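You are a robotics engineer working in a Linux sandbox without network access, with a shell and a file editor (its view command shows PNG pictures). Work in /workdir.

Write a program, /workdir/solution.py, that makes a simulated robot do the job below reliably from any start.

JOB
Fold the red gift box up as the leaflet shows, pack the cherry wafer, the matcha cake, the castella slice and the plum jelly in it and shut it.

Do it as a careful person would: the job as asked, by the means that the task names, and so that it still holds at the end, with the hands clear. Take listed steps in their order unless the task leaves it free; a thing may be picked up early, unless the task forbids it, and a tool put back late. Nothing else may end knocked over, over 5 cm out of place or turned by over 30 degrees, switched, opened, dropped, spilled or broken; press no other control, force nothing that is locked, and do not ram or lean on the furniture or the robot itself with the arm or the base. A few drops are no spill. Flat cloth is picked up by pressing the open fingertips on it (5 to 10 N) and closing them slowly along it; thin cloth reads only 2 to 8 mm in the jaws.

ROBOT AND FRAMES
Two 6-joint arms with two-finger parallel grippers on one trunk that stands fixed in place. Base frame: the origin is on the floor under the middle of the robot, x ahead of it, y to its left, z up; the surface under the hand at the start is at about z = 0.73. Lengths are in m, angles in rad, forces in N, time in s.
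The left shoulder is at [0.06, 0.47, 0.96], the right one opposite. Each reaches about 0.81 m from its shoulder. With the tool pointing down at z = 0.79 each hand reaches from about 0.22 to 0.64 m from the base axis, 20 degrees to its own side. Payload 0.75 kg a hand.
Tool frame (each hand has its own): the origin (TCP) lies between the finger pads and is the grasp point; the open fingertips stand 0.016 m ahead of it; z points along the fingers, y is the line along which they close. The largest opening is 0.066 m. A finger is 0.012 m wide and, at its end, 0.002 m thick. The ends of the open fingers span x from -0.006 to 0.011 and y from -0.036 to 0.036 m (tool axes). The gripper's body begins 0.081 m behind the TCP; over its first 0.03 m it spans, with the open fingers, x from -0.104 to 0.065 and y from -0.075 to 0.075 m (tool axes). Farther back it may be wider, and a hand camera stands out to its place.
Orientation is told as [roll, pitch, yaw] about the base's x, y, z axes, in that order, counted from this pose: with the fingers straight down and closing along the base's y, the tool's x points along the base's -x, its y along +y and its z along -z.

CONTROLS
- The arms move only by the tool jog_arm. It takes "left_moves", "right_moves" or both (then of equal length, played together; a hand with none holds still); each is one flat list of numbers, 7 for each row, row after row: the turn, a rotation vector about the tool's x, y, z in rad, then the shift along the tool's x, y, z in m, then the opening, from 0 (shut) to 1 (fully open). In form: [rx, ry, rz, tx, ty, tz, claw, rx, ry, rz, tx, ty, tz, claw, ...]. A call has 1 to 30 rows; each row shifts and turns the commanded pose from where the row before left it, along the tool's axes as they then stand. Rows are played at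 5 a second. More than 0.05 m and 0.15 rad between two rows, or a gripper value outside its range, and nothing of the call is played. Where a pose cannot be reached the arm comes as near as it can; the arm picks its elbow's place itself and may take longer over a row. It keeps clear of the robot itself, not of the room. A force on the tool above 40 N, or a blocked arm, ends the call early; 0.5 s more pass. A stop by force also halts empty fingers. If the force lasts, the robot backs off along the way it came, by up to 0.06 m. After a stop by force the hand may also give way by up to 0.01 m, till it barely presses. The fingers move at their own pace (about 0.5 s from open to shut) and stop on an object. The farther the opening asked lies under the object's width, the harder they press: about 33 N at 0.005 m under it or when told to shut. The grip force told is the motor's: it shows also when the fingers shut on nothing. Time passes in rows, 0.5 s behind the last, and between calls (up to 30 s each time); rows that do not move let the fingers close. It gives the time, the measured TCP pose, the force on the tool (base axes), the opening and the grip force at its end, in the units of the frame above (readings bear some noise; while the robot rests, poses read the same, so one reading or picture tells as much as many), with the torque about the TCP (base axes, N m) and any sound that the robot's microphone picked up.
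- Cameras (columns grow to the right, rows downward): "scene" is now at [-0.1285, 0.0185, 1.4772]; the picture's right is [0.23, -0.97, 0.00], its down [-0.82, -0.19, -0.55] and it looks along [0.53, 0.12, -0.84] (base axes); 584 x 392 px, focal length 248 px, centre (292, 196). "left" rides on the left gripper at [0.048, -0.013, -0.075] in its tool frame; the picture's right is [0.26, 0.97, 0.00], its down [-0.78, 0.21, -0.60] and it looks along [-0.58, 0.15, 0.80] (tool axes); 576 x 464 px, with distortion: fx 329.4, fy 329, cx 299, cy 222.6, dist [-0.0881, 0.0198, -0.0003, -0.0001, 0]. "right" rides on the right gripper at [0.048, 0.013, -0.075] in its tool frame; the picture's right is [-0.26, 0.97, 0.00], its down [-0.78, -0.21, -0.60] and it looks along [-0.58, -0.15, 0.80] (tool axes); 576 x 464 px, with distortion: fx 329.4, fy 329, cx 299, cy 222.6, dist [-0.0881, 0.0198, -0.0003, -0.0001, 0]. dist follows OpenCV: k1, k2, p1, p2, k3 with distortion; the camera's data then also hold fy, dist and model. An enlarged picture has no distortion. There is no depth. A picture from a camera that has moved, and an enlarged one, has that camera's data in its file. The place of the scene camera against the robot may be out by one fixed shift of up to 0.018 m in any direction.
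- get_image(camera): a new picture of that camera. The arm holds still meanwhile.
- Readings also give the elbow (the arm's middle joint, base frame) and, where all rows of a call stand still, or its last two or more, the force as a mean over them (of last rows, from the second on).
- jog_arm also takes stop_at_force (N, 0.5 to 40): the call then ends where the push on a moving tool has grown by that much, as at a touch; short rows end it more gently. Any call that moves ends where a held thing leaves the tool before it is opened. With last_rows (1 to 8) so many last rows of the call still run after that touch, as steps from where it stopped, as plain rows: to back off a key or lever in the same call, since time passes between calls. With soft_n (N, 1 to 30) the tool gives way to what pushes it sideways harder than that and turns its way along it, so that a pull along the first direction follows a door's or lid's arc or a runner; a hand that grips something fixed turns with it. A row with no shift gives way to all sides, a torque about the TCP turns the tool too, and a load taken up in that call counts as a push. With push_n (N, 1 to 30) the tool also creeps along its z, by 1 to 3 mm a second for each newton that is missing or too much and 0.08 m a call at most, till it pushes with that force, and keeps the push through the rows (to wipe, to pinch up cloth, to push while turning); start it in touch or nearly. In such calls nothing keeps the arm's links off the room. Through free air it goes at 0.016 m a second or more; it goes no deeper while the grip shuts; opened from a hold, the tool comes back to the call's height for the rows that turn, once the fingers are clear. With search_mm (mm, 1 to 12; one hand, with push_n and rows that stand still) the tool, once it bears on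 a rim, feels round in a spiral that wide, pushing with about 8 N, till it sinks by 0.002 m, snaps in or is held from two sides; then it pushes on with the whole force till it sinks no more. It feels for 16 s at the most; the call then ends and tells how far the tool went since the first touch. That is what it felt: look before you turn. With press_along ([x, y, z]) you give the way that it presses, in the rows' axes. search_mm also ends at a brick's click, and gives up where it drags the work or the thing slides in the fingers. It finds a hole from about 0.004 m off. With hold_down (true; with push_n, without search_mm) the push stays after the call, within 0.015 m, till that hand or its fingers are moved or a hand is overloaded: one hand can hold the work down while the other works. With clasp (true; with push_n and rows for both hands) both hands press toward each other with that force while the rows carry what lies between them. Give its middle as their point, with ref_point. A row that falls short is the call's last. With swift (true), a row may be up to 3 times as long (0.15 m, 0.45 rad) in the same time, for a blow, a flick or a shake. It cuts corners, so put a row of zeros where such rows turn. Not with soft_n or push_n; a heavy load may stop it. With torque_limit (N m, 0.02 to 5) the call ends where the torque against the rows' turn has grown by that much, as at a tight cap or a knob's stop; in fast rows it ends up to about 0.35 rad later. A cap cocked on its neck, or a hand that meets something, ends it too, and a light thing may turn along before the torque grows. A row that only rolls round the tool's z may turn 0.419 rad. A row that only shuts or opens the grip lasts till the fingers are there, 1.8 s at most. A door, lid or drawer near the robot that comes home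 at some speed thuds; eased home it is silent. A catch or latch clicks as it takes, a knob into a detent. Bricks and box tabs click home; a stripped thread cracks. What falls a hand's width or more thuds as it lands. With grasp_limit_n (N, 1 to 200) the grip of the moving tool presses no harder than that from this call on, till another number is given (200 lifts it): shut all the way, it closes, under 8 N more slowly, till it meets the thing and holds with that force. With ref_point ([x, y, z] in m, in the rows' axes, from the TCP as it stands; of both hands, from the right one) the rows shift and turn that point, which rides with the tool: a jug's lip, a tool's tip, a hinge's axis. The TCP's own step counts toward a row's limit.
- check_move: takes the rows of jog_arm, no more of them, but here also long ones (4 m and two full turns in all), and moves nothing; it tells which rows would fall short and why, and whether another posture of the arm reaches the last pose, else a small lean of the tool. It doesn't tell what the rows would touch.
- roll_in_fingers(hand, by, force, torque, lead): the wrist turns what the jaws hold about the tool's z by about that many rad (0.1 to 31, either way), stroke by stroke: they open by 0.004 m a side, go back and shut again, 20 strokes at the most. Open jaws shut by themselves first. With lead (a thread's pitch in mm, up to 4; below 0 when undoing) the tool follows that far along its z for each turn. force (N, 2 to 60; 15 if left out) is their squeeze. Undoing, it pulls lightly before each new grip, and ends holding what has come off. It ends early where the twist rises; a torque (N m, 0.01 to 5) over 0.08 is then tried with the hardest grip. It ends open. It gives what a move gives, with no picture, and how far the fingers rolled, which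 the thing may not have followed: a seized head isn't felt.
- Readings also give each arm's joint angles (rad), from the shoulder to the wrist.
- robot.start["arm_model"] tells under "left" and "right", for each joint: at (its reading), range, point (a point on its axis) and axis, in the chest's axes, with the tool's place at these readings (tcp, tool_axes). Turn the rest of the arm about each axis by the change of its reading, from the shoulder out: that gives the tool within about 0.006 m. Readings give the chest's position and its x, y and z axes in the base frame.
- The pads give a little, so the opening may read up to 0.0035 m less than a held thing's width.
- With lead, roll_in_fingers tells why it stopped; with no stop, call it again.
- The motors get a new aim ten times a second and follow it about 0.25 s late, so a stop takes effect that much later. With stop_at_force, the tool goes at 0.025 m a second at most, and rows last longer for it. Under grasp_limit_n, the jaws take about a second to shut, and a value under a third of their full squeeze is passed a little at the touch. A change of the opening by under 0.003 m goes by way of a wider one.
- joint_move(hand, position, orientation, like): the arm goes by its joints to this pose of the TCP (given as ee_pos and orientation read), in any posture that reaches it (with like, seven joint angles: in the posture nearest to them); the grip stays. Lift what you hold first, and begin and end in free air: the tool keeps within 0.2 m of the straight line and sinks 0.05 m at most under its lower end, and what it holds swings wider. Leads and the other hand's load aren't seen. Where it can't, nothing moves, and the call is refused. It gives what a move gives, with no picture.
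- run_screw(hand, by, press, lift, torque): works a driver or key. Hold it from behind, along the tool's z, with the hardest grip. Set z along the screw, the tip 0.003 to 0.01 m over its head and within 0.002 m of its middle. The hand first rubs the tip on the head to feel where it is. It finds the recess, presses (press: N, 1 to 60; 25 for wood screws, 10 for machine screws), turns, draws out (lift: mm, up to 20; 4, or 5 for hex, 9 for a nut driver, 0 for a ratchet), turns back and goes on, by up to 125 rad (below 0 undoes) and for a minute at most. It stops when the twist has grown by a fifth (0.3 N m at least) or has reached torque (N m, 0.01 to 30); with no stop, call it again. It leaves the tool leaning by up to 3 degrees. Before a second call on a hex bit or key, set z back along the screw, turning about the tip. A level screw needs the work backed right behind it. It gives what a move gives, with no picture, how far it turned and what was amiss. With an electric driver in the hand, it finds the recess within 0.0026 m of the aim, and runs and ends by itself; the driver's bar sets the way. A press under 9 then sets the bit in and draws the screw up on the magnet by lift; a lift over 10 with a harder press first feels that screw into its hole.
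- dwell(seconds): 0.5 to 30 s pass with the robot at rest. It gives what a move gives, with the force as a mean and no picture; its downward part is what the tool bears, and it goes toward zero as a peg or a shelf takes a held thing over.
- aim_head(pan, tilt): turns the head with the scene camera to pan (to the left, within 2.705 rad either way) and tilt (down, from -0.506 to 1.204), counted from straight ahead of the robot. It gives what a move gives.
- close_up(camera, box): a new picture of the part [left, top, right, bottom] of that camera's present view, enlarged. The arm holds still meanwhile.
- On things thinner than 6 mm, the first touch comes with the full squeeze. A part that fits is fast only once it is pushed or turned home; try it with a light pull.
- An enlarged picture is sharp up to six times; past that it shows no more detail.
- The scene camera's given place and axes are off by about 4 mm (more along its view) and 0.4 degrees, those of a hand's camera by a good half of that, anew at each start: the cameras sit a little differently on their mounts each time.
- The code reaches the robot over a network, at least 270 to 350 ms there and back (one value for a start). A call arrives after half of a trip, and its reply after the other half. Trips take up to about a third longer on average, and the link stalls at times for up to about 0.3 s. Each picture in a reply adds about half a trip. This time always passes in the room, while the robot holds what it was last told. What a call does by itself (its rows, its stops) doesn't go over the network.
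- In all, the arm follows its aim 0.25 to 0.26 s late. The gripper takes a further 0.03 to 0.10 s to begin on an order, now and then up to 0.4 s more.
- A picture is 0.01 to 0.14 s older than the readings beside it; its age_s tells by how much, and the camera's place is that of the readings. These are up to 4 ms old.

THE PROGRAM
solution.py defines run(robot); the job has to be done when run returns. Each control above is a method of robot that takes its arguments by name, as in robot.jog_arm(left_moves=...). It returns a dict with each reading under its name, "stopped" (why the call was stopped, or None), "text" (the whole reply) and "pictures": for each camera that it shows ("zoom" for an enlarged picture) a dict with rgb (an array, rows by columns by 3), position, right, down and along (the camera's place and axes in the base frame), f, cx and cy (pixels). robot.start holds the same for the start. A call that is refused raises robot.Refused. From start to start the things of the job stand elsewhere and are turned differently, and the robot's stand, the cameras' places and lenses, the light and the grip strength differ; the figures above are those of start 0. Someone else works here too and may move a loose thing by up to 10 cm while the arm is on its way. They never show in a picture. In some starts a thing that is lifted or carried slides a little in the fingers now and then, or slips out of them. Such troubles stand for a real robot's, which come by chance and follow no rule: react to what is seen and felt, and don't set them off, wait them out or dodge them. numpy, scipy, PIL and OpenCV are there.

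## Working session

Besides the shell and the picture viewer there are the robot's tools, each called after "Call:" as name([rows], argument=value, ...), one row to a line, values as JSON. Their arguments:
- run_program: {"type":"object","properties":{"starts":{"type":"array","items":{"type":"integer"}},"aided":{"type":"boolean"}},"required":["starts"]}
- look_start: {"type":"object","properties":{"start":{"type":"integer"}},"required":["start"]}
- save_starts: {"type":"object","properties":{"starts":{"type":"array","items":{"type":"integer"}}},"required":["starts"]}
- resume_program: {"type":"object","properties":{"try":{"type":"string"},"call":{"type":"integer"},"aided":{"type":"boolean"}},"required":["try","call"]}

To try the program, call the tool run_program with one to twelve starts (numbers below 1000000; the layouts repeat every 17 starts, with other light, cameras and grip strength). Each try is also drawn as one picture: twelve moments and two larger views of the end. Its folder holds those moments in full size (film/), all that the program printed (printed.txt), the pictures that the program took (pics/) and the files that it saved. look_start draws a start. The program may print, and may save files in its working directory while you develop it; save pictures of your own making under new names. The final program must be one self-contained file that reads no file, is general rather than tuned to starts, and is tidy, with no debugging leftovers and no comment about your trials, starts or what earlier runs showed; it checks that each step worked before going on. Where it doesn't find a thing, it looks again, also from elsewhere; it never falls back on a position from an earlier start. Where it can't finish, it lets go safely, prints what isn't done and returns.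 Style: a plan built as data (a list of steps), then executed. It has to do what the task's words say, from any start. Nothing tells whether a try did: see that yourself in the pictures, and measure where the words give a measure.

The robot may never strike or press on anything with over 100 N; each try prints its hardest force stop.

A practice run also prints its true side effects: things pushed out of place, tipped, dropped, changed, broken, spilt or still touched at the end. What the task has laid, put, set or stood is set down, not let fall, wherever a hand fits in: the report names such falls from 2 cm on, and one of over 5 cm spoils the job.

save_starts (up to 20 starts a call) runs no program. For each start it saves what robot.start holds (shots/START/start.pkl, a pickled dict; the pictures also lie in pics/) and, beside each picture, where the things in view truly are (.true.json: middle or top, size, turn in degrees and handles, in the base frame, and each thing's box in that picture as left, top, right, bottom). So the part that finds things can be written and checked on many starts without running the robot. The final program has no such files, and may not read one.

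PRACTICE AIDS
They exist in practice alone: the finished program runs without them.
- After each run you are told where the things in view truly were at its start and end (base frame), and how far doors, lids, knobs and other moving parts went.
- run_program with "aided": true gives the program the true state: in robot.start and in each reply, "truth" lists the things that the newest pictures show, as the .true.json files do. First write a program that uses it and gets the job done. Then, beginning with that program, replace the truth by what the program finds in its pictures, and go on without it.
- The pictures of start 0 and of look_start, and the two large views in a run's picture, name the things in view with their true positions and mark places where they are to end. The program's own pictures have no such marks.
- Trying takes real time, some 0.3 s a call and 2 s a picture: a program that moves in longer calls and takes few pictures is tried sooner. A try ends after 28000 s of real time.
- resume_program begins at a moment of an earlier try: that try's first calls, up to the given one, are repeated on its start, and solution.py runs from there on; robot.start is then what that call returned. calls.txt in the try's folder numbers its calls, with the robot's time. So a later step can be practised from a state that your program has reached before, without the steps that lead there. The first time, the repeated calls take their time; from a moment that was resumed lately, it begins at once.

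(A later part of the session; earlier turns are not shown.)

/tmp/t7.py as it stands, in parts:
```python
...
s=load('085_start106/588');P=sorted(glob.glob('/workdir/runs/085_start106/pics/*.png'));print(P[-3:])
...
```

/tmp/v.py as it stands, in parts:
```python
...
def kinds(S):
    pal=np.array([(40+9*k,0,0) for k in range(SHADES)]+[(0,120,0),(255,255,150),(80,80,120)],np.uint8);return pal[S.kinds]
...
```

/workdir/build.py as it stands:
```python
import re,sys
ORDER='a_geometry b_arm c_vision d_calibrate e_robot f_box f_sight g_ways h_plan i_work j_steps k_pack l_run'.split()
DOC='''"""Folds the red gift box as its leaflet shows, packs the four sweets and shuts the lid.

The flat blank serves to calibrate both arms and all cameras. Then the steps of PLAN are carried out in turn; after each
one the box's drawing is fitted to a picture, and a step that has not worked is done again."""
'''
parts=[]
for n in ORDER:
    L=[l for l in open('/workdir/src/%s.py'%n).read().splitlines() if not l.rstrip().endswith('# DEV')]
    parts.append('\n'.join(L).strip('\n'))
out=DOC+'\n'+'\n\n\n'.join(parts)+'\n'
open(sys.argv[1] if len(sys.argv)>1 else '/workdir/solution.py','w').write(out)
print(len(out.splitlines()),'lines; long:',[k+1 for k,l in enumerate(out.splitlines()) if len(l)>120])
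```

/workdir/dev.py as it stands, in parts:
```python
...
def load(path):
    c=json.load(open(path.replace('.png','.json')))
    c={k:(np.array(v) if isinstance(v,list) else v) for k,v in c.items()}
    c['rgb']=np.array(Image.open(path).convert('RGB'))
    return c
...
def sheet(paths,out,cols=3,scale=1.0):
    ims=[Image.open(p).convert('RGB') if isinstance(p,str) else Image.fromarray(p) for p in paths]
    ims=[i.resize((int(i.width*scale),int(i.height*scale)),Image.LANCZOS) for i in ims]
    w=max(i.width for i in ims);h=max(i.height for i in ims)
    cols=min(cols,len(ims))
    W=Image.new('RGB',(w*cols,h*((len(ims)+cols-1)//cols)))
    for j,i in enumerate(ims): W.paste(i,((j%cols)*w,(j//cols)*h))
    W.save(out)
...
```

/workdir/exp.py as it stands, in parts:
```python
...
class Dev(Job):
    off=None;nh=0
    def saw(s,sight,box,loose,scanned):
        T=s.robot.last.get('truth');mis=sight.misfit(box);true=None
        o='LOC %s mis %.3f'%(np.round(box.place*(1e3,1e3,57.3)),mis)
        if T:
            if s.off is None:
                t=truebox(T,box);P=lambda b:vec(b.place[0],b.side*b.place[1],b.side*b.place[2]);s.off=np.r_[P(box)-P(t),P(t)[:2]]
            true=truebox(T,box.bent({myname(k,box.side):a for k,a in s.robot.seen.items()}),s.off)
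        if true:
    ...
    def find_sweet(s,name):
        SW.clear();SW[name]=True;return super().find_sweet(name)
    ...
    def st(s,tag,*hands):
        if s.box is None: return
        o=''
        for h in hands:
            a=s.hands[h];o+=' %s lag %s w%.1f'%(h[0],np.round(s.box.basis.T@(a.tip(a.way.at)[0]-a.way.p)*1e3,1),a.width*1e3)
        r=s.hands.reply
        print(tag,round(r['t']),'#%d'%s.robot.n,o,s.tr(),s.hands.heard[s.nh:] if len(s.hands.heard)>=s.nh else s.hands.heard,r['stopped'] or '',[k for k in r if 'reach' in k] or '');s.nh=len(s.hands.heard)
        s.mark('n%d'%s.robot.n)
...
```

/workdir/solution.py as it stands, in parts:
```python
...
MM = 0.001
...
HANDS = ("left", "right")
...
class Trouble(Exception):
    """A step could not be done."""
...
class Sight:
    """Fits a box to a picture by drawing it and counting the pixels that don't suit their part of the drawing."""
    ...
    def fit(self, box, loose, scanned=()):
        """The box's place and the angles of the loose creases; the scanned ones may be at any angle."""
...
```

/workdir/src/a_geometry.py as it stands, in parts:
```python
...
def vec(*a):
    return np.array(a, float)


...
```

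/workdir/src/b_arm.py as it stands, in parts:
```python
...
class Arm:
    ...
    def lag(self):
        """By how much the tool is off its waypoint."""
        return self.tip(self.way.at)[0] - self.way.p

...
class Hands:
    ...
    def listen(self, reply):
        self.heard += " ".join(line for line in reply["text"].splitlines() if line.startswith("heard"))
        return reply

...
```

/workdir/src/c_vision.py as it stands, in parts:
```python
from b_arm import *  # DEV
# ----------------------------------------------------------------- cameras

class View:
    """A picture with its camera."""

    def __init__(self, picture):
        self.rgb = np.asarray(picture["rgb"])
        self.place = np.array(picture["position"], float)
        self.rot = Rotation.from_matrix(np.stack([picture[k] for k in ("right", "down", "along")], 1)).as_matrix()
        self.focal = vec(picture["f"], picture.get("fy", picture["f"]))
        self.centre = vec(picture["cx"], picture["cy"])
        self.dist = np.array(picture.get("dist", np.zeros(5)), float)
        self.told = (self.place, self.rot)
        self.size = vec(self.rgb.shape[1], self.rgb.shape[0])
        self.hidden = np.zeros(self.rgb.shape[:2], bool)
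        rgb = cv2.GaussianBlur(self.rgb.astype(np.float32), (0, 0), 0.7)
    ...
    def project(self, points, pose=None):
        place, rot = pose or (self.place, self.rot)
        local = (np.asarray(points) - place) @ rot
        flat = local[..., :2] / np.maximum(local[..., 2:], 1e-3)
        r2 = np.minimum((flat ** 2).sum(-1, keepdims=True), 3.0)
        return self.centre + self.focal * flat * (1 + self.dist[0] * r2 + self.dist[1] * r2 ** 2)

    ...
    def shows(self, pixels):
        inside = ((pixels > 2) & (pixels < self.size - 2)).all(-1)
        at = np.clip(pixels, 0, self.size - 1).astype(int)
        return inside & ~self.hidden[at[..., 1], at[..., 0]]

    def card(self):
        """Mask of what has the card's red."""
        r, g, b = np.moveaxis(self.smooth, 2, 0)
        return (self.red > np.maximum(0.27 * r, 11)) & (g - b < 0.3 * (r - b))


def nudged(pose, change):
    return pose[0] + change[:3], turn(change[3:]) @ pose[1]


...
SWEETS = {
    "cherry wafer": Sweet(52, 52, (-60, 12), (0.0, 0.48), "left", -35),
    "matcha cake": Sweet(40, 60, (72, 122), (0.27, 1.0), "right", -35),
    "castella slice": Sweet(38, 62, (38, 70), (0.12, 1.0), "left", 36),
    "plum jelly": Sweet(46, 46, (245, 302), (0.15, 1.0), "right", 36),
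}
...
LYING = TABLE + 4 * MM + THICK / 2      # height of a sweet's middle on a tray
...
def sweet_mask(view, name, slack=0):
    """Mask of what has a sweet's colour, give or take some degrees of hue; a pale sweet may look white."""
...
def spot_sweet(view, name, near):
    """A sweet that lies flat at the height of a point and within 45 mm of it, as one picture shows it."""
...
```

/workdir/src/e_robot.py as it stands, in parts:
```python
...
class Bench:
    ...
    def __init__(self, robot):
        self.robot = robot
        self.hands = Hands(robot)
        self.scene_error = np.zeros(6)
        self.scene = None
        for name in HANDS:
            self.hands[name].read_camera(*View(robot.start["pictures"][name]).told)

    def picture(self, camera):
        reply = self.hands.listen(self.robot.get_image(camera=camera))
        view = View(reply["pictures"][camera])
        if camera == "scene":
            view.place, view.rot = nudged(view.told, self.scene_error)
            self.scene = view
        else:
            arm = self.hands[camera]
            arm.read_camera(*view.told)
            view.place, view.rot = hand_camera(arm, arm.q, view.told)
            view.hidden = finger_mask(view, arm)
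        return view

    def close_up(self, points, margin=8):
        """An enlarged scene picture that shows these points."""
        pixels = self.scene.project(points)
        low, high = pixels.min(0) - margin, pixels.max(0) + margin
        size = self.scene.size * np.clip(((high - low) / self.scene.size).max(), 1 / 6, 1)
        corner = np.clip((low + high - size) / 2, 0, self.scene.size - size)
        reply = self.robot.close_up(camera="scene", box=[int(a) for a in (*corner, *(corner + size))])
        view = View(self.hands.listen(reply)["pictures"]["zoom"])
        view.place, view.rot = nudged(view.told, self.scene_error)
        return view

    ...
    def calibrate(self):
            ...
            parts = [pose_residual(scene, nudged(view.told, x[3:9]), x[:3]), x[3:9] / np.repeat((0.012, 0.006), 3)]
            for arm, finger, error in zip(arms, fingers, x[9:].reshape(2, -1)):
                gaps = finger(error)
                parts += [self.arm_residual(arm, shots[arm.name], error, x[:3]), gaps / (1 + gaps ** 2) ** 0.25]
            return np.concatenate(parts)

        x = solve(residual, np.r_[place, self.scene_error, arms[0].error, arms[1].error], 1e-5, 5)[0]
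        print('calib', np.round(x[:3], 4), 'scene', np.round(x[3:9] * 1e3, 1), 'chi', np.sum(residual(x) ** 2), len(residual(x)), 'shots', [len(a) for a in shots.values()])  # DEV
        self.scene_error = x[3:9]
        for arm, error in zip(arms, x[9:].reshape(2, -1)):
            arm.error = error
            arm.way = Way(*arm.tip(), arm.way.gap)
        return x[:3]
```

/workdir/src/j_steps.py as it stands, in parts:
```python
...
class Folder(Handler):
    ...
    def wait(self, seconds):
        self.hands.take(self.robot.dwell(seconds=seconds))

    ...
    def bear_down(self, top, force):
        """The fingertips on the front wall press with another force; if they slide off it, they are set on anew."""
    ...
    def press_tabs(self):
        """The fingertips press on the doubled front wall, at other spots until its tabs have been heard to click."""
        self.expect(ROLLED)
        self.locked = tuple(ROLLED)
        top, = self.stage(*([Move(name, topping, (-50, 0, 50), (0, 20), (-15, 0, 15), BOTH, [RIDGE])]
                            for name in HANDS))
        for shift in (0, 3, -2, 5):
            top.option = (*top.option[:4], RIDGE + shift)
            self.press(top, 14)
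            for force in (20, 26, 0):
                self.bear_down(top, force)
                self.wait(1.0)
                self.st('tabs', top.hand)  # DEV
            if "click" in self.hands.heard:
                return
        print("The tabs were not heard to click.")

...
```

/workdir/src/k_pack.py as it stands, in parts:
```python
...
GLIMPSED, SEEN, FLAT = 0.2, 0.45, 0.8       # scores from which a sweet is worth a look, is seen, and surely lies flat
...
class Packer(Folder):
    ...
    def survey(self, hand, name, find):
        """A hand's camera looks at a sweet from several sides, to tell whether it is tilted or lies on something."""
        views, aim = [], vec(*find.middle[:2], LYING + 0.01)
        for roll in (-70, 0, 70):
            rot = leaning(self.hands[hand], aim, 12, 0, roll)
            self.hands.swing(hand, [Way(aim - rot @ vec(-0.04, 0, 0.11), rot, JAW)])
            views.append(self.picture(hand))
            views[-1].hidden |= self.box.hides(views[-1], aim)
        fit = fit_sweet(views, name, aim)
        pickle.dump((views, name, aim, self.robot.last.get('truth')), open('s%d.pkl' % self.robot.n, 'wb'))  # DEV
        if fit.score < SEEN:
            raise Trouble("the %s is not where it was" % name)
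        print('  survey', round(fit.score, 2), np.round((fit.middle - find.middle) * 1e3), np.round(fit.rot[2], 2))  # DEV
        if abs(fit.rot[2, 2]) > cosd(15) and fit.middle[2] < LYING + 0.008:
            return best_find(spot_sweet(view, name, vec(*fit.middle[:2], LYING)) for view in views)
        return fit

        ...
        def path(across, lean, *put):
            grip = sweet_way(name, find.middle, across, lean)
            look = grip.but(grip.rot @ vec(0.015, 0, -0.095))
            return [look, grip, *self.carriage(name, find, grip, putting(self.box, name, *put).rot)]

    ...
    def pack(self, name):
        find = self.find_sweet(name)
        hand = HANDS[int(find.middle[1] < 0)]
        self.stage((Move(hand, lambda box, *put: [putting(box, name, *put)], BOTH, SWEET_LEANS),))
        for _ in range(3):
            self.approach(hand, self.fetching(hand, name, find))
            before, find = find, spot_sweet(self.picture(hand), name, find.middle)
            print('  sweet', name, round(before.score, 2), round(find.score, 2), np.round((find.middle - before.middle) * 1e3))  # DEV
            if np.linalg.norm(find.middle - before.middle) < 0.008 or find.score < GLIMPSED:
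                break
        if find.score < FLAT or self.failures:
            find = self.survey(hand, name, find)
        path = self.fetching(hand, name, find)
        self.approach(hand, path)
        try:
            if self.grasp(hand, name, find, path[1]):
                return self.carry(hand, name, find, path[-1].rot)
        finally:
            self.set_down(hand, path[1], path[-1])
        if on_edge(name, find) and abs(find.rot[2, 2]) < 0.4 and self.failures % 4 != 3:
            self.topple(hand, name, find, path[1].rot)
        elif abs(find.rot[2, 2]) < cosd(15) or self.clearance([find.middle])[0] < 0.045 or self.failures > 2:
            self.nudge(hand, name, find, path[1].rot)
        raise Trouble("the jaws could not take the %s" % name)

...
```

```bash
cd /workdir; ls runs/085_start102 | head -20; ls runs/08[3-5]*/s*.pkl | wc -l; for d in runs/08[45]*; do echo $d; grep -A8 "== press the tabs" $d/log.txt | grep -E "^tabs|^== press" | cut -c1-200; done 2>/dev/null | head -110
```

```text
calls.txt
film.png
log.txt
n102.pkl
n110.pkl
n113.pkl
n130.pkl
n132.pkl
n134.pkl
n135.pkl
n136.pkl
n144.pkl
n150.pkl
n152.pkl
n154.pkl
n156.pkl
n158.pkl
n160.pkl
n161.pkl
n162.pkl
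28
runs/084_start81
== press the tabs home 887 #317  box [0.382, 0.06, 0.731] 178 tilt 0; wall top 85.2; Rfront ear 89.6; inner wall 93.9; lid -1.6; Lfront ear 89.6   
tabs 905 #322  l lag [-1.2 -3.5 -0.3] w0.1 box [0.382, 0.06, 0.736] 178 tilt 3; wall top 85.2; inner wall 93.9; Rside 91.3   
tabs 908 #324  l lag [-1.2 -5.7 -0.6] w0.1 box [0.382, 0.061, 0.738] 178 tilt 5; wall top 85.2; inner wall 93.9; Rside 91.3   
tabs 913 #326  l lag [-1.1 -0.8 -0. ] w0.1 box [0.382, 0.061, 0.731] 178 tilt 0; wall top 85.2; inner wall 93.9; Rside 91.2   
runs/084_start82
== press the tabs home 905 #320  box [0.351, -0.057, 0.731] -13 tilt 0; wall top 85; Rfront ear 89.6; inner wall 94.1; Lfront ear 89.6   
tabs 923 #325  r lag [ 0.8 -0.7 -2.4] w0.0 box [0.351, -0.057, 0.731] -13 tilt 0; inner wall 89.7   
tabs 926 #327  r lag [ 0.9 -0.7 -2.4] w0.0 box [0.351, -0.057, 0.731] -13 tilt 0; inner wall 89.6   
tabs 930 #329  r lag [ 0.2 -1.5 -2.3] w0.0 box [0.351, -0.057, 0.731] -13 tilt 0; inner wall 89.2   
runs/084_start83
== press the tabs home 978 #347  box [0.358, -0.081, 0.732] 1 tilt 0; wall top 94; inner wall 85.2   
tabs 994 #352  r lag [-2.4 -0.8 -3.2] w0.0 box [0.358, -0.081, 0.732] 1 tilt 0; wall top 94; inner wall 85.2; Lback ear 92.5   
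tabs 997 #354  r lag [-2.5 -1.9 -3.3] w0.0 box [0.358, -0.081, 0.733] 1 tilt 1; wall top 94; inner wall 85.2; Lback ear 92.5   
tabs 1002 #356  r lag [-2.8 -1.1 -3.1] w0.0 box [0.358, -0.081, 0.732] 0 tilt 0; wall top 94; inner wall 85.2; Lback ear 92.5   
runs/084_start86
== press the tabs home 921 #330  box [0.367, 0.015, 0.732] -29 tilt 0; Rfront ear 89.6; wall top 94   
tabs 938 #335  l lag [-1.8 -0.2 -1.7] w0.0 box [0.367, 0.015, 0.732] -29 tilt 0; wall top 94; inner wall 85.1   
tabs 941 #337  l lag [-2.   0.9 -1.7] w0.0 box [0.367, 0.015, 0.732] -29 tilt 0; wall top 94.1; inner wall 85.1   
tabs 945 #339  l lag [-1.9 -0.8 -1.5] w0.0 box [0.366, 0.015, 0.733] -29 tilt 1; wall top 94.1; inner wall 85.1   
runs/084_start87
== press the tabs home 916 #313  box [0.357, 0.004, 0.731] -24 tilt 0; Lback ear 91.9; Rfront ear 89.6; wall top 94.1   
tabs 934 #318  l lag [-1.9  4.1 -3.3] w0.1 box [0.357, 0.004, 0.731] -24 tilt 0; wall top 94.2; inner wall 84.9; Lback ear 91.9   
tabs 937 #320  l lag [-1.8  4.4 -3.2] w0.1 box [0.357, 0.004, 0.731] -24 tilt 0; wall top 94.2; inner wall 84.9; Lback ear 91.9   
tabs 942 #322  l lag [-2.1  1.9 -3.1] w0.1 box [0.357, 0.004, 0.731] -24 tilt 0; wall top 94.1; inner wall 85; Lback ear 91.9   
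runs/084_start89
== press the tabs home 872 #309  box [0.4, -0.015, 0.731] -34 tilt 0; Rfront ear 89.6; wall top 82.1; front wall 89.5; Lback ear 91.7; inner wall 97   
tabs 890 #314  l lag [-2.5 -0.  -2.1] w0.0 box [0.4, -0.014, 0.731] -34 tilt 0; Lback ear 91.7   
tabs 893 #316  l lag [-3.  -0.  -2.3] w0.0 box [0.399, -0.014, 0.732] -34 tilt 0; wall top 90.9; inner wall 88.2; Lback ear 91.7   
tabs 897 #318  l lag [-2.6 -0.7 -1.5] w0.0 box [0.399, -0.014, 0.732] -34 tilt 0; wall top 91; inner wall 88.2; Lback ear 91.7   
runs/084_start90
== press the tabs home 868 #313  box [0.406, -0.038, 0.731] -29 tilt 0; wall top 90.3; Rfront ear 89.6; front wall 89.4; inner wall 88.9; Lfront ear 89.6   
tabs 887 #318  l lag [-3.9  0.5 -1.9] w0.0 box [0.405, -0.037, 0.731] -29 tilt 0; wall top 94; inner wall 85.2; Lback ear 90.9; Rback ear 91.5   
tabs 890 #320  l lag [-4.3  1.1 -2.1] w0.0 box [0.405, -0.036, 0.731] -29 tilt 0; wall top 94; inner wall 85.1; Lback ear 90.9; Rback ear 91.5   
tabs 895 #322  l lag [-3.4 -0.3 -1.6] w0.0 box [0.405, -0.037, 0.731] -29 tilt 0; wall top 94.1; inner wall 85.1; Lback ear 90.9; Rback ear 91.5   
runs/084_start91
== press the tabs home 965 #334  box [0.358, -0.038, 0.732] -18 tilt 0; wall top 90.9; inner wall 88.2; Lfront ear 89.6   
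tabs 981 #339  r lag [-1.3 -1.8 -2.7] w0.1 box [0.357, -0.038, 0.732] -18 tilt 0; wall top 91; inner wall 88.2   
tabs 984 #341  r lag [-1.4 -1.7 -2.7] w0.1 box [0.357, -0.038, 0.732] -18 tilt 0; wall top 91.1; inner wall 88.1   
tabs 989 #343  r lag [-1.3 -1.6 -2.6] w0.1 box [0.357, -0.038, 0.732] -18 tilt 0; wall top 91.1; inner wall 88.1   
runs/084_start92
== press the tabs home 901 #315  box [0.381, 0.097, 0.731] -146 tilt 0; wall top 92.5; inner wall 86.7; Lside 89.6   
tabs 918 #320  l lag [ 0.9 -1.9 -2.1] w0.0 box [0.38, 0.097, 0.733] -146 tilt 1; wall top 92.5; inner wall 86.7; Lside 89.6   
tabs 921 #322  l lag [ 0.9 -2.6 -2.3] w0.0 box [0.38, 0.097, 0.734] -146 tilt 2; wall top 92.5; inner wall 86.7; Lside 89.6   
tabs 926 #324  l lag [ 0.8 -3.  -2. ] w0.0 box [0.379, 0.099, 0.731] -146 tilt 0; wall top 92.5; inner wall 86.7; Lside 89.6   
runs/084_start94
== press the tabs home 866 #308  box [0.405, 0.014, 0.731] -146 tilt 0; wall top 86; inner wall 93.1   
tabs 882 #313  l lag [ 1.2 -4.3 -0.4] w0.0 box [0.405, 0.014, 0.737] -146 tilt 4; wall top 86; inner wall 93.1   
tabs 885 #315  l lag [ 1.1 -6.3 -0.7] w0.0 box [0.404, 0.015, 0.74] -146 tilt 6; wall top 86; inner wall 93.1   
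tabs 890 #317  l lag [ 0.7 -1.  -0.2] w0.0 box [0.404, 0.014, 0.731] -146 tilt 0; wall top 86; inner wall 93.1   
runs/084_start95
== press the tabs home 904 #315  box [0.366, -0.016, 0.732] -22 tilt 0; wall top 83.6; Rfront ear 89.6; inner wall 95.5   
tabs 922 #320  r lag [ 0.2 -2.9 -3. ] w0.2 box [0.366, -0.016, 0.732] -22 tilt 0; wall top 90.3; inner wall 88.9   
tabs 925 #322  r lag [ 0.3 -3.8 -3.2] w0.2 box [0.366, -0.016, 0.733] -22 tilt 1; wall top 91.7; inner wall 87.5   
tabs 929 #324  r lag [ 0.2 -2.7 -2.7] w0.2 box [0.366, -0.016, 0.732] -22 tilt 0; wall top 91.9; inner wall 87.3   
runs/084_start96
== press the tabs home 932 #337  box [0.361, 0.076, 0.731] -170 tilt 0; wall top 85.5; inner wall 93.7; Lfront ear 89.6; Rfront ear 89.6   
tabs 950 #342  l lag [-1.3 -2.1 -2.5] w0.0 box [0.361, 0.076, 0.731] -170 tilt 0; wall top 90.5; inner wall 88.7   
tabs 953 #344  l lag [-1.1 -2.2 -2.6] w0.0 box [0.361, 0.076, 0.732] -170 tilt 0; wall top 91.6; inner wall 87.6   
tabs 958 #346  l lag [-1.6 -2.  -2.4] w0.0 box [0.361, 0.076, 0.731] -170 tilt 0; wall top 91.6; inner wall 87.6   
runs/085_start102
== press the tabs home 885 #312  box [0.4, -0.022, 0.731] 6 tilt 0; wall top 94.5; inner wall 84.6   
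tabs 902 #317  r lag [-1.  -4.3 -2.5] w0.1 box [0.4, -0.022, 0.736] 6 tilt 4; wall top 94.6; inner wall 84.6   
tabs 905 #319  r lag [-0.6 -7.2 -2.4] w0.1 box [0.4, -0.023, 0.741] 6 tilt 7; wall top 94.6; inner wall 84.6   
tabs 910 #321  r lag [-1.4 -0.4 -1.7] w0.1 box [0.4, -0.022, 0.731] 6 tilt 0; wall top 94.5; inner wall 84.6   
runs/085_start103
== press the tabs home 926 #322  box [0.383, -0.025, 0.732] -24 tilt 0; wall top 94.1; Rfront ear 89.6; inner wall 85.1   
tabs 945 #327  l lag [-2.7 -0.7 -0.6] w0.1 box [0.383, -0.024, 0.731] -24 tilt 0; wall top 94.1; inner wall 85   
tabs 948 #329  l lag [-3.3 -0.5 -0.7] w0.1 box [0.382, -0.024, 0.732] -24 tilt 0; wall top 94.1; inner wall 85   
tabs 953 #331  l lag [-2.1 -2.3 -0.2] w0.1 box [0.383, -0.025, 0.732] -24 tilt 0; wall top 94.2; inner wall 84.9   
runs/085_start105
== press the tabs home 959 #335  box [0.355, -0.064, 0.731] -9 tilt 0; wall top 94; inner wall 85.1; Rfront ear 89.6; Lfront ear 89.6   
tabs 978 #340  r lag [-1.2 -3.6 -2.9] w0.0 box [0.355, -0.064, 0.732] -9 tilt 0; wall top 94.1; inner wall 85.1   
tabs 981 #342  r lag [-1.1 -3.2 -2.9] w0.0 box [0.355, -0.064, 0.732] -9 tilt 0; wall top 94.1; inner wall 85.1   
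tabs 986 #344  r lag [-1.5 -2.9 -2.7] w0.0 box [0.355, -0.064, 0.731] -9 tilt 0; wall top 94.1; inner wall 85.1   
runs/085_start106
== press the tabs home 886 #308  box [0.404, -0.017, 0.731] -34 tilt 0; Rfront ear 89.6; wall top 88.8; front wall 89.4; inner wall 90.4; Lback ear 92.4   
tabs 905 #313  l lag [-3.7  2.7 -2.2] w0.1 box [0.403, -0.017, 0.731] -34 tilt 0; wall top 91.3; inner wall 87.9; Lback ear 92.4; Rback ear 91.7   
tabs 908 #315  l lag [-4.2  2.7 -2.5] w0.1 box [0.403, -0.016, 0.732] -34 tilt 0; wall top 93.9; inner wall 85.3; Lback ear 92.4; Rback ear 91.7   
tabs 913 #317  l lag [-1.7  1.7 -1.4] w0.1 box [0.404, -0.017, 0.732] -34 tilt 0; wall top 93.9; inner wall 85.2; Lback ear 92.4; Rback ear 91.7   
runs/085_start107
== press the tabs home 869 #315  box [0.405, -0.038, 0.732] -29 tilt 0; wall top 88.2; Rfront ear 89.6; inner wall 90.9; Lfront ear 89.6   
tabs 886 #320  l lag [-2.5  3.5 -2. ] w0.0 box [0.404, -0.036, 0.731] -29 tilt 0; wall top 93.9; inner wall 85.9; Lside 90.2   
tabs 890 #322  l lag [-3.2  3.6 -2.3] w0.0 box [0.403, -0.036, 0.731] -29 tilt 0; wall top 93.9; inner wall 85.9; Lside 90.2   
tabs 894 #324  l lag [-0.4  1.  -1.2] w0.0 box [0.404, -0.037, 0.732] -29 tilt 0; wall top 94; inner wall 85.1; Lside 90.2   
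runs/085_start108
== press the tabs home 1009 #352  box [0.389, -0.012, 0.732] 7 tilt 0; Lfront ear 89.6; wall top 94.8; inner wall 84.3   
tabs 1026 #357  r lag [-3.  -4.1 -1.6] w0.1 box [0.389, -0.013, 0.738] 7 tilt 5; wall top 94.8; inner wall 84.3; Lside 91.1   
tabs 1030 #359  r lag [-2.5 -6.3 -2. ] w0.1 box [0.389, -0.013, 0.741] 7 tilt 7; wall top 94.8; inner wall 84.3; Lside 91.1   
tabs 1034 #361  r lag [-2.9  0.1 -1. ] w0.1 box [0.389, -0.013, 0.732] 7 tilt 0; wall top 94.8; inner wall 84.3; Lside 91.1   
runs/085_start109
== press the tabs home 947 #342  box [0.383, 0.099, 0.731] -146 tilt 0; wall top 89.5; inner wall 89.6; Rfront ear 89.6   
tabs 965 #347  l lag [ 2.9 -5.7 -2. ] w0.1 box [0.383, 0.099, 0.731] -146 tilt 0; inner wall 89.5; back wall 1.7   
tabs 968 #349  l lag [ 2.8 -5.  -2. ] w0.1 box [0.383, 0.099, 0.731] -146 tilt 0; inner wall 89.4; back wall 1.7   
tabs 972 #351  l lag [ 3.2 -3.4 -1.7] w0.1 box [0.384, 0.098, 0.731] -146 tilt 0; inner wall 89.4; back wall 1.6   
runs/085_start110
== press the tabs home 980 #355  box [0.385, 0.096, 0.731] -146 tilt 0; Lfront ear 89.6; wall top 81.2; front wall 89.5; inner wall 97.8; Rfront ear 89.6   
tabs 996 #360  l lag [-2.2  0.1 -1.1] w0.0 box [0.385, 0.096, 0.731] -146 tilt 0; back wall 1.6   
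tabs 999 #362  l lag [-2.2 -0.1 -1.2] w0.0 box [0.385, 0.096, 0.732] -146 tilt 0; wall top 90.2; inner wall 88.9; back wall 1.6   
tabs 1003 #364  l lag [-2.3 -0.5 -1.1] w0.0 box [0.385, 0.097, 0.731] -146 tilt 0; wall top 90.6; inner wall 88.6   
runs/085_start111
== press the tabs home 883 #309  box [0.402, 0.041, 0.731] -151 tilt 0; wall top 89; inner wall 90.2; Rfront ear 89.6   
tabs 899 #314  l lag [-0.2  2.7 -1.6] w0.2 box [0.402, 0.041, 0.731] -151 tilt 0; inner wall 89.2   
tabs 902 #316  l lag [-0.3  2.1 -1.6] w0.2 box [0.402, 0.041, 0.732] -151 tilt 0; wall top 91.3; inner wall 87.9   
tabs 907 #318  l lag [-0.5  2.2 -1.5] w0.2 box [0.402, 0.041, 0.731] -151 tilt 0; wall top 91.4; inner wall 87.8   
runs/085_start112
== press the tabs home 926 #316  box [0.42, -0.037, 0.731] -15 tilt 0; wall top 93.9; Lfront ear 89.6; inner wall 85.2; Rfront ear 89.6   
tabs 943 #321  r lag [-0.1 -4.9 -3.7] w0.0 box [0.42, -0.037, 0.734] -15 tilt 2; wall top 93.9; inner wall 85.2   
tabs 946 #323  r lag [-0.2 -6.5 -3.8] w0.0 box [0.42, -0.038, 0.735] -15 tilt 3; wall top 93.9; inner wall 85.2   
tabs 951 #325  r lag [-0.1 -4.1 -3.1] w0.0 box [0.42, -0.038, 0.731] -15 tilt 0; wall top 93.9; inner wall 85.2   
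```

```bash
cd /workdir; sed -n 195,254p src/j_steps.py; grep -n "def topping" -A14 src/g_ways.py; grep -n "RIDGE" src/*.py; grep -n "heard" src/*.py
```

```text
        move, top = self.stage(*((Move(front, build, [25 * side], BOTH, LEANS),
                                  Move(lid, topping, [-65 * side], (10, 25, 40), (0, 15, 30), BOTH, [RIDGE]))
                                 for side in BOTH))
        crease, path = Crease(self.box, "front wall", front, *move.option), move.path(self.box)
        hold = self.holder(lid, (0,), (44,), (8, 20, 32))
        self.choose([Move(front, lambda box: path), hold])
        self.press(hold, 12)
        self.approach(front, path)
        self.hands.heard = ""
        self.hands.move({front: path})
        self.wait(2.0)
        self.st('rolled', front)  # DEV
        self.curled = True
        self.expect({"front wall": SPRING * 90, "wall top": 45.0, "inner wall": 60.0})
        if self.hands[front].lag()[2] > 0.022:
            raise Trouble("the inner wall has caught on the ears")
        self.hands.move({front: crease.work_down()})
        for _ in range(4):
            self.hands.move({front: crease.squeeze()})
            self.st('squeezed', front)  # DEV
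            if self.hands[front].width < 10.5 * MM:
                break
        else:
            raise Trouble("the inner wall did not close on the front wall")
        self.doubled = self.hands[front].width > 7.5 * MM
        self.press(top, 12)
        for grip, force in ((6, 15), (3, 18), (2, 20), (2, 22)):
            self.bear_down(top, force)
            self.hands.move({front: [self.hands[front].way] * 5}, grasp_limit_n=grip)
            self.st('pressed', front, lid)  # DEV
            if "click" in self.hands.heard:
                break
        self.hands.move({front: [crease.way(4, 12, crease.upright(90), 16)] * 3})
        self.wait(2.0)
        self.st('opened', front, lid)  # DEV
        self.bear_down(top, 0)
        self.rest(lid)
        self.let_go(front)

    def rolled(self):
        """Whether the front wall stands by itself; its tabs are to have clicked, if they can be brought to."""
        felt = self.doubled and self.failures > 1
        return self.box.angles["front wall"] > 78 and ("click" in self.hands.heard or felt)

    def bear_down(self, top, force):
        """The fingertips on the front wall press with another force; if they slide off it, they are set on anew."""
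        arm = self.hands[top.hand]
        self.hands.move({top.hand: arm.way.but(force=-force * UP)})
        tip = Way(*arm.tip())
        if tip.p[2] < arm.way.p[2] - 0.012:
            print('  slid off', np.round(self.box.basis.T @ (tip.p - arm.way.p) * 1e3))  # DEV
            side = np.sign((tip.p - arm.way.p) @ self.box.basis[:, 1])
            self.hands.move({top.hand: tip.but(0.008 * side * self.box.basis[:, 1], speed=0.04)})
            self.hands.move({top.hand: arm.way.but(p=vec(*arm.way.p[:2], CLEAR - 0.03), speed=0.1)})
            top.option = (*top.option[:4], top.option[4] - 3 * side)
            if force:
                self.press(top, 12)

    def press_tabs(self):
170:def topping(box, u, across, back, facing, v):
171-    """Shut fingertips at the height of the walls, the hand leaning out across the box and back towards the lid."""
172-    z = -box.basis @ vec(np.sign(u) * np.tan(np.radians(across)), np.tan(np.radians(back)), 1)
173-    return [Way(box.point(u, v - back / 15, 54), axes(z, facing * box.basis[:, 0]), speed=0.03)]
174-
175-
176-def pressing(box, u, v, lean, heading):
177-    """Fingertips on the card, leaning towards a heading (degrees from the box's u axis)."""
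178-    towards = box.basis @ vec(cosd(heading), sind(heading), 0)
179-    return [Way(box.point(u, v, 5), axes(towards * sind(lean) - UP * cosd(lean), np.cross(UP, towards)), 0.03,
180-                speed=0.03)]
src/j_steps.py:6:RIDGE = -76                 # v of the doubled front wall's inner edge
src/j_steps.py:197:                                  Move(lid, topping, [-65 * side], (10, 25, 40), (0, 15, 30), BOTH, [RIDGE]))
src/j_steps.py:258:        top, = self.stage(*([Move(name, topping, (-50, 0, 50), (0, 20), (-15, 0, 15), BOTH, [RIDGE])]
src/j_steps.py:261:            top.option = (*top.option[:4], RIDGE + shift)
src/b_arm.py:287:        self.heard = ""
src/b_arm.py:293:        self.heard += " ".join(line for line in reply["text"].splitlines() if line.startswith("heard"))
src/j_steps.py:204:        self.hands.heard = ""
src/j_steps.py:226:            if "click" in self.hands.heard:
src/j_steps.py:238:        return self.box.angles["front wall"] > 78 and ("click" in self.hands.heard or felt)
src/j_steps.py:255:        """The fingertips press on the doubled front wall, at other spots until its tabs have been heard to click."""
src/j_steps.py:267:            if "click" in self.hands.heard:
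src/j_steps.py:269:        print("The tabs were not heard to click.")
```

```bash
cd /workdir/src; grep -n "def lag" -A5 b_arm.py; grep -n "\.rgb" *.py; cat > /tmp/e87.py <<'E'
import sys;sys.path.insert(0,'/tmp');from sub import sub
sub('c_vision.py','''    """A picture with its camera."""

    def __init__(self, picture):
        self.rgb = np.asarray(picture["rgb"])
''','''    """A picture with its camera, brightened by a gain."""

    def __init__(self, picture, gain=1.0):
        self.rgb = np.minimum(np.asarray(picture["rgb"], np.float32) * gain, 255)
''')
sub('c_vision.py','''def nudged(pose, change):''','''def gain_for(views):
    """The gain that makes the card as bright in a dim camera's pictures as in well exposed ones."""
    return float(np.clip(CARD_RED / np.median(np.concatenate([view.smooth[view.card(), 0] for view in views])), 1, 3))


def nudged(pose, change):''')
sub('c_vision.py','''# ----------------------------------------------------------------- cameras

''','''# ----------------------------------------------------------------- cameras

CARD_RED = 200              # red value of the flat card in a well exposed picture


''')
sub('e_robot.py','''        self.scene = None
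''','''        self.scene = None
        self.gains = dict.fromkeys(("scene", *HANDS), 1.0)
''')
sub('e_robot.py','View(reply["pictures"][camera])','View(reply["pictures"][camera], self.gains[camera])')
sub('e_robot.py','View(self.hands.listen(reply)["pictures"]["zoom"])','View(self.hands.listen(reply)["pictures"]["zoom"], self.gains["scene"])')
sub('e_robot.py','''        self.scene_error = x[3:9]
''','''        self.scene_error = x[3:9]
        self.gains = {"scene": gain_for([view]), **{name: gain_for([s["view"] for s in shots[name]]) for name in HANDS}}
''')
sub('k_pack.py','''        if fit.score < SEEN:
            raise Trouble("the %s is not where it was" % name)
        print('  survey\'''','''        if fit.score < SEEN:
            return None
        print('  survey\'''')
sub('k_pack.py','''        find = self.find_sweet(name)
        hand =''','''        find = sighted = self.find_sweet(name)
        hand =''')
sub('k_pack.py','''            find = self.survey(hand, name, find)
''','''            find = self.survey(hand, name, find)
        if not find:
            if self.failures < 2 or sighted.score < SEEN:
                raise Trouble("the %s is not where it was" % name)
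            find = sighted          # only the other camera can make it out
''')
sub('j_steps.py','''            for force in (20, 26, 0):
                self.bear_down(top, force)
                self.wait(1.0)
                self.st('tabs', top.hand)  # DEV
            if "click" in self.hands.heard:
''','''            outward = 0.0
            for force in (20, 26, 0):
                self.bear_down(top, force)
                self.wait(1.0)
                outward = max(outward, -self.hands[top.hand].lag() @ self.box.basis[:, 1])
                self.st('tabs', top.hand)  # DEV
            tipped = not shift and outward > 4 * MM         # the fingertips bore on the outer wall only
            if "click" in self.hands.heard and not tipped:
''')
E
python3 /tmp/e87.py; cd ..; sed -i 's/    off=None;nh=0/    off=None;nh=0;gains=dict.fromkeys(("scene","left","right"),1.0)/' exp.py; python3 build.py; python3 /tmp/lint.py solution.py | grep -v "unused local"; diff /tmp/sol_086.py solution.py; cat /tmp/t7.py
```

```text
198:    def lag(self):
199-        """By how much the tool is off its waypoint."""
200-        return self.tip(self.way.at)[0] - self.way.p
201-
202-    def joints_for(self, way, near, rounds=25):
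203-        """Joint angles near `near` for a waypoint, and by how much the fingertips miss it.
c_vision.py:8:        self.rgb = np.asarray(picture["rgb"])
c_vision.py:15:        self.size = vec(self.rgb.shape[1], self.rgb.shape[0])
c_vision.py:16:        self.hidden = np.zeros(self.rgb.shape[:2], bool)
c_vision.py:17:        rgb = cv2.GaussianBlur(self.rgb.astype(np.float32), (0, 0), 0.7)
d_calibrate.py:18:    mask = np.zeros(view.rgb.shape[:2], np.uint8)
2466 lines; long: []
dups []
unused tops []
unused methods []
stored never read []
unknown attrs set()
[(1998, 'print("The tabs were not heard to click.")'), (2453, 'print("Could not yet %s: %s." % (step.words, trouble))'), (2464, 'print("Stopped: %s. Not done: %s." % (trouble, "; ".join(rest.words for rest in plan[k:])))'), (2466, 'print("The box is folded, packed and shut.")')]
blank runs [] 0
467a468,470
> CARD_RED = 200              # red value of the flat card in a well exposed picture
> 
> 
469c472
<     """A picture with its camera."""
---
>     """A picture with its camera, brightened by a gain."""
471,472c474,475
<     def __init__(self, picture):
<         self.rgb = np.asarray(picture["rgb"])
---
>     def __init__(self, picture, gain=1.0):
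>         self.rgb = np.minimum(np.asarray(picture["rgb"], np.float32) * gain, 255)
517a521,525
> def gain_for(views):
>     """The gain that makes the card as bright in a dim camera's pictures as in well exposed ones."""
>     return float(np.clip(CARD_RED / np.median(np.concatenate([view.smooth[view.card(), 0] for view in views])), 1, 3))
> 
> 
874a883
>         self.gains = dict.fromkeys(("scene", *HANDS), 1.0)
880c889
<         view = View(reply["pictures"][camera])
---
>         view = View(reply["pictures"][camera], self.gains[camera])
898c907
<         view = View(self.hands.listen(reply)["pictures"]["zoom"])
---
>         view = View(self.hands.listen(reply)["pictures"]["zoom"], self.gains["scene"])
980a990
>         self.gains = {"scene": gain_for([view]), **{name: gain_for([s["view"] for s in shots[name]]) for name in HANDS}}
1979a1990
>             outward = 0.0
1983c1994,1996
<             if "click" in self.hands.heard:
---
>                 outward = max(outward, -self.hands[top.hand].lag() @ self.box.basis[:, 1])
>             tipped = not shift and outward > 4 * MM         # the fingertips bore on the outer wall only
>             if "click" in self.hands.heard and not tipped:
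2190c2203
<             raise Trouble("the %s is not where it was" % name)
---
>             return None
2242c2255
<         find = self.find_sweet(name)
---
>         find = sighted = self.find_sweet(name)
2251a2265,2268
>         if not find:
>             if self.failures < 2 or sighted.score < SEEN:
>                 raise Trouble("the %s is not where it was" % name)
>             find = sighted          # only the other camera can make it out
# smoke test of the built file against recorded pictures
import sys,pickle,glob,json,importlib.util;sys.path.insert(0,'/tmp')
from pic import load,pic
import numpy as np
spec=importlib.util.spec_from_file_location('sol','/workdir/solution.py');S=importlib.util.module_from_spec(spec);spec.loader.exec_module(S)
s=load('085_start106/588');P=sorted(glob.glob('/workdir/runs/085_start106/pics/*.png'));print(P[-3:])
sc=[p for p in P if 'scene' in p][-1];zo=[p for p in P if 'zoom' in p][-1]
class R:
    Refused=KeyError;start=s.robot.start
    def get_image(s,camera): return dict(text='',pictures={'scene':pic(sc)})
    def close_up(s,**k): return dict(text='',pictures={'zoom':pic(zo)})
j=S.Job(R());j.scene_error=s.scene_error;j.box=S.Box(s.box.side,s.box.place,s.box.angles);j.locked=s.locked;j.rest=lambda *a:None
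j.locate(('back wall','lid','flap'));print(j.misfit,j.box.place,j.box.angles,S.PLAN[-1].test(j))
print(j.hands['left'].lag())
```

```bash
cd /workdir; cat > /tmp/x2.py <<'E'
import sys,pickle,glob,json;sys.path.insert(0,'/workdir')
from exp import *
# sweets in start pictures: score without / with gain
for d in ['133','1036','1032','1025','1014','1001','1019','1026','1037','1033','1013','11','12']:
    S=pickle.load(open('shots/%s/start.pkl'%d,'rb'));o='%5s'%d
    for c in ('scene','left','right'):
        v=View(S['pictures'][c]);g=gain_for([v]);w=View(S['pictures'][c],g);o+=' | %s g%.2f'%(c[0],g)
        T=json.load(open('shots/%s/pics/000_%s.true.json'%(d,c)));T=T if isinstance(T,list) else T['things']
        for t in T:
            if t['name'] in SWEETS:
                p=vec(*t['centre'][:2],LYING)
                if v.shows(v.project(p)[None])[0]: o+=' %s %.2f>%.2f'%(t['name'][:3],spot_sweet(v,t['name'],p).score,spot_sweet(w,t['name'],p).score)
    print(o)
E
python3 /tmp/x2.py
```

```text
  133 | s g1.00 che 0.86>0.86 mat 0.74>0.74 cas 0.78>0.78 plu 0.68>0.68 | l g1.55 che 0.24>0.88 cas 0.88>0.92 | r g1.00 mat 0.91>0.91 plu 0.84>0.84
 1036 | s g1.14 che 0.79>0.79 mat 0.78>0.80 cas 0.90>0.90 plu 0.71>0.72 | l g1.23 che 0.28>0.30 cas 0.92>0.94 | r g1.35 mat 0.72>0.82 plu 0.09>0.14
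 1032 | s g1.15 che 0.82>0.79 mat 0.75>0.76 cas 0.87>0.87 plu 0.62>0.63 | l g1.29 che 0.92>0.95 | r g1.26 mat 0.74>0.75 plu 0.46>0.48
 1025 | s g1.13 che 0.53>0.65 mat 0.78>0.79 cas 0.86>0.84 plu 0.75>0.76 | l g1.27 che 0.16>0.20 cas 0.03>0.05 | r g1.08 mat 0.00>0.00 plu 0.84>0.84
 1014 | s g1.00 che 0.72>0.72 mat 0.83>0.83 cas 0.79>0.79 plu 0.81>0.81 | l g1.00 che 0.84>0.84 cas 0.08>0.08 | r g1.00 mat 0.82>0.82 plu 0.80>0.80
 1001 | s g1.17 che 0.79>0.82 mat 0.73>0.73 cas 0.86>0.83 plu 0.30>0.31 | l g1.00 che 0.75>0.75 cas 0.00>0.00 | r g1.01 mat 0.00>0.00 plu 0.65>0.65
 1019 | s g1.16 che 0.82>0.84 mat 0.70>0.72 cas 0.89>0.87 plu 0.64>0.68 | l g1.09 che 0.89>0.90 cas 0.94>0.93 | r g1.12 mat 0.76>0.78 plu 0.75>0.77
 1026 | s g1.04 che 0.83>0.84 mat 0.71>0.71 cas 0.86>0.86 plu 0.56>0.57 | l g1.16 che 0.91>0.91 cas 0.84>0.83 | r g1.00 mat 0.88>0.88 plu 0.74>0.74
 1037 | s g1.00 che 0.84>0.84 mat 0.70>0.70 cas 0.89>0.89 plu 0.61>0.61 | l g1.08 che 0.62>0.62 cas 0.83>0.83 | r g1.00 mat 0.00>0.00 plu 0.89>0.89
 1033 | s g1.00 che 0.82>0.82 mat 0.66>0.66 cas 0.81>0.81 plu 0.45>0.45 | l g1.05 che 0.88>0.89 cas 0.80>0.81 | r g1.00 mat 0.72>0.72 plu 0.35>0.35
 1013 | s g1.00 che 0.85>0.85 mat 0.68>0.68 cas 0.90>0.90 plu 0.57>0.57 | l g1.00 che 0.08>0.08 cas 0.95>0.95 | r g1.00 mat 0.70>0.70 plu 0.49>0.49
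   11 | s g1.00 che 0.80>0.80 mat 0.81>0.81 cas 0.66>0.66 plu 0.71>0.71 | l g1.00 che 0.81>0.81 cas 0.07>0.07 | r g1.00 mat 0.81>0.81 plu 0.78>0.78
   12 | s g1.13 che 0.73>0.74 mat 0.79>0.79 cas 0.86>0.84 plu 0.73>0.75 | l g1.17 che 0.87>0.90 | r g1.10 mat 0.05>0.06 plu 0.34>0.36
```

```bash
cd /workdir; cat > /tmp/x3.py <<'E'
import sys,pickle,glob,json;sys.path.insert(0,'/workdir')
from exp import *
import dev
tiles=[]
for d in ['1033','1013','1026','1018','1003','1028','1025','1014']:
    S=pickle.load(open('shots/%s/start.pkl'%d,'rb'))
    for c,names in (('scene',list(SWEETS)),('left',['cherry wafer','castella slice']),('right',['matcha cake','plum jelly'])):
        v=View(S['pictures'][c]);w=View(S['pictures'][c],gain_for([v]))
        T=json.load(open('shots/%s/pics/000_scene.true.json'%d));T=T if isinstance(T,list) else T['things']
        for n in names:
            t=[t for t in T if t['name']==n]
            tile=np.zeros((90,180,3),np.uint8)
            if t:
                p=w.project(vec(*t[0]['centre'][:2],LYING));r=18 if c=='scene' else 55
                a=cv2.getRectSubPix(w.rgb.astype(np.uint8),(2*r,2*r),tuple(map(float,np.clip(p,0,w.size))))
                m=cv2.getRectSubPix(sweet_mask(w,n).astype(np.uint8)*255,(2*r,2*r),tuple(map(float,np.clip(p,0,w.size))))
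                tile=np.hstack([cv2.resize(a,(90,90)),np.repeat(cv2.resize(m,(90,90))[...,None],3,2)])
            tiles.append(tile)
dev.sheet(tiles,'pics/masks87.png',8)
E
python3 /tmp/x3.py
```

```text
(no output)
```

View /workdir/pics/masks87.png

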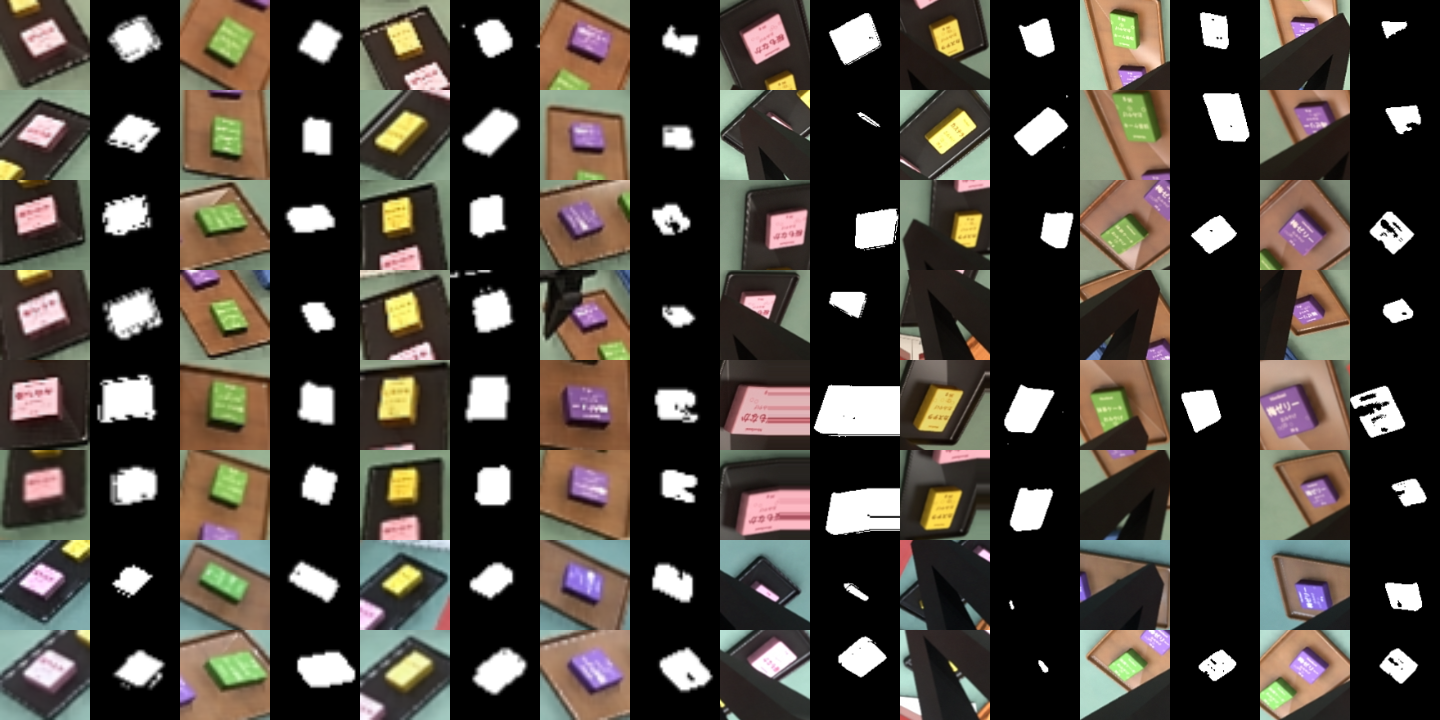

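```bash
cd /workdir/src; python3 - <<'E'
import sys;sys.path.insert(0,'/tmp');from sub import sub
sub('c_vision.py','cv2.GaussianBlur(self.rgb.astype(np.float32), (0, 0), 0.7)','cv2.GaussianBlur(self.rgb, (0, 0), 0.7)')
E
cd ..; python3 build.py; python3 /tmp/lint.py solution.py | grep -v "unused local" | head -6; python3 /tmp/x2.py | head -2; cp solution.py /tmp/sol_087.py; cp -r src /tmp/src_087; python3 - <<'E'
import pickle,solution as S
st=pickle.load(open('shots/133/start.pkl','rb'));v=S.View(st['pictures']['left']);w=S.View(st['pictures']['left'],S.gain_for([v,v]));print(w.smooth.dtype,w.rgb.dtype,S.Sight(w).kinds.shape)
E
```

```text
2466 lines; long: []
dups []
unused tops []
unused methods []
stored never read []
unknown attrs set()
[(1998, 'print("The tabs were not heard to click.")'), (2453, 'print("Could not yet %s: %s." % (step.words, trouble))'), (2464, 'print("Stopped: %s. Not done: %s." % (trouble, "; ".join(rest.words for rest in plan[k:])))'), (2466, 'print("The box is folded, packed and shut.")')]
  133 | s g1.00 che 0.86>0.86 mat 0.74>0.74 cas 0.78>0.78 plu 0.68>0.68 | l g1.55 che 0.24>0.88 cas 0.88>0.92 | r g1.00 mat 0.91>0.91 plu 0.84>0.84
 1036 | s g1.14 che 0.79>0.79 mat 0.78>0.80 cas 0.90>0.90 plu 0.71>0.72 | l g1.23 che 0.28>0.30 cas 0.92>0.94 | r g1.35 mat 0.72>0.82 plu 0.09>0.14
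float32 float32 (464, 576)
```

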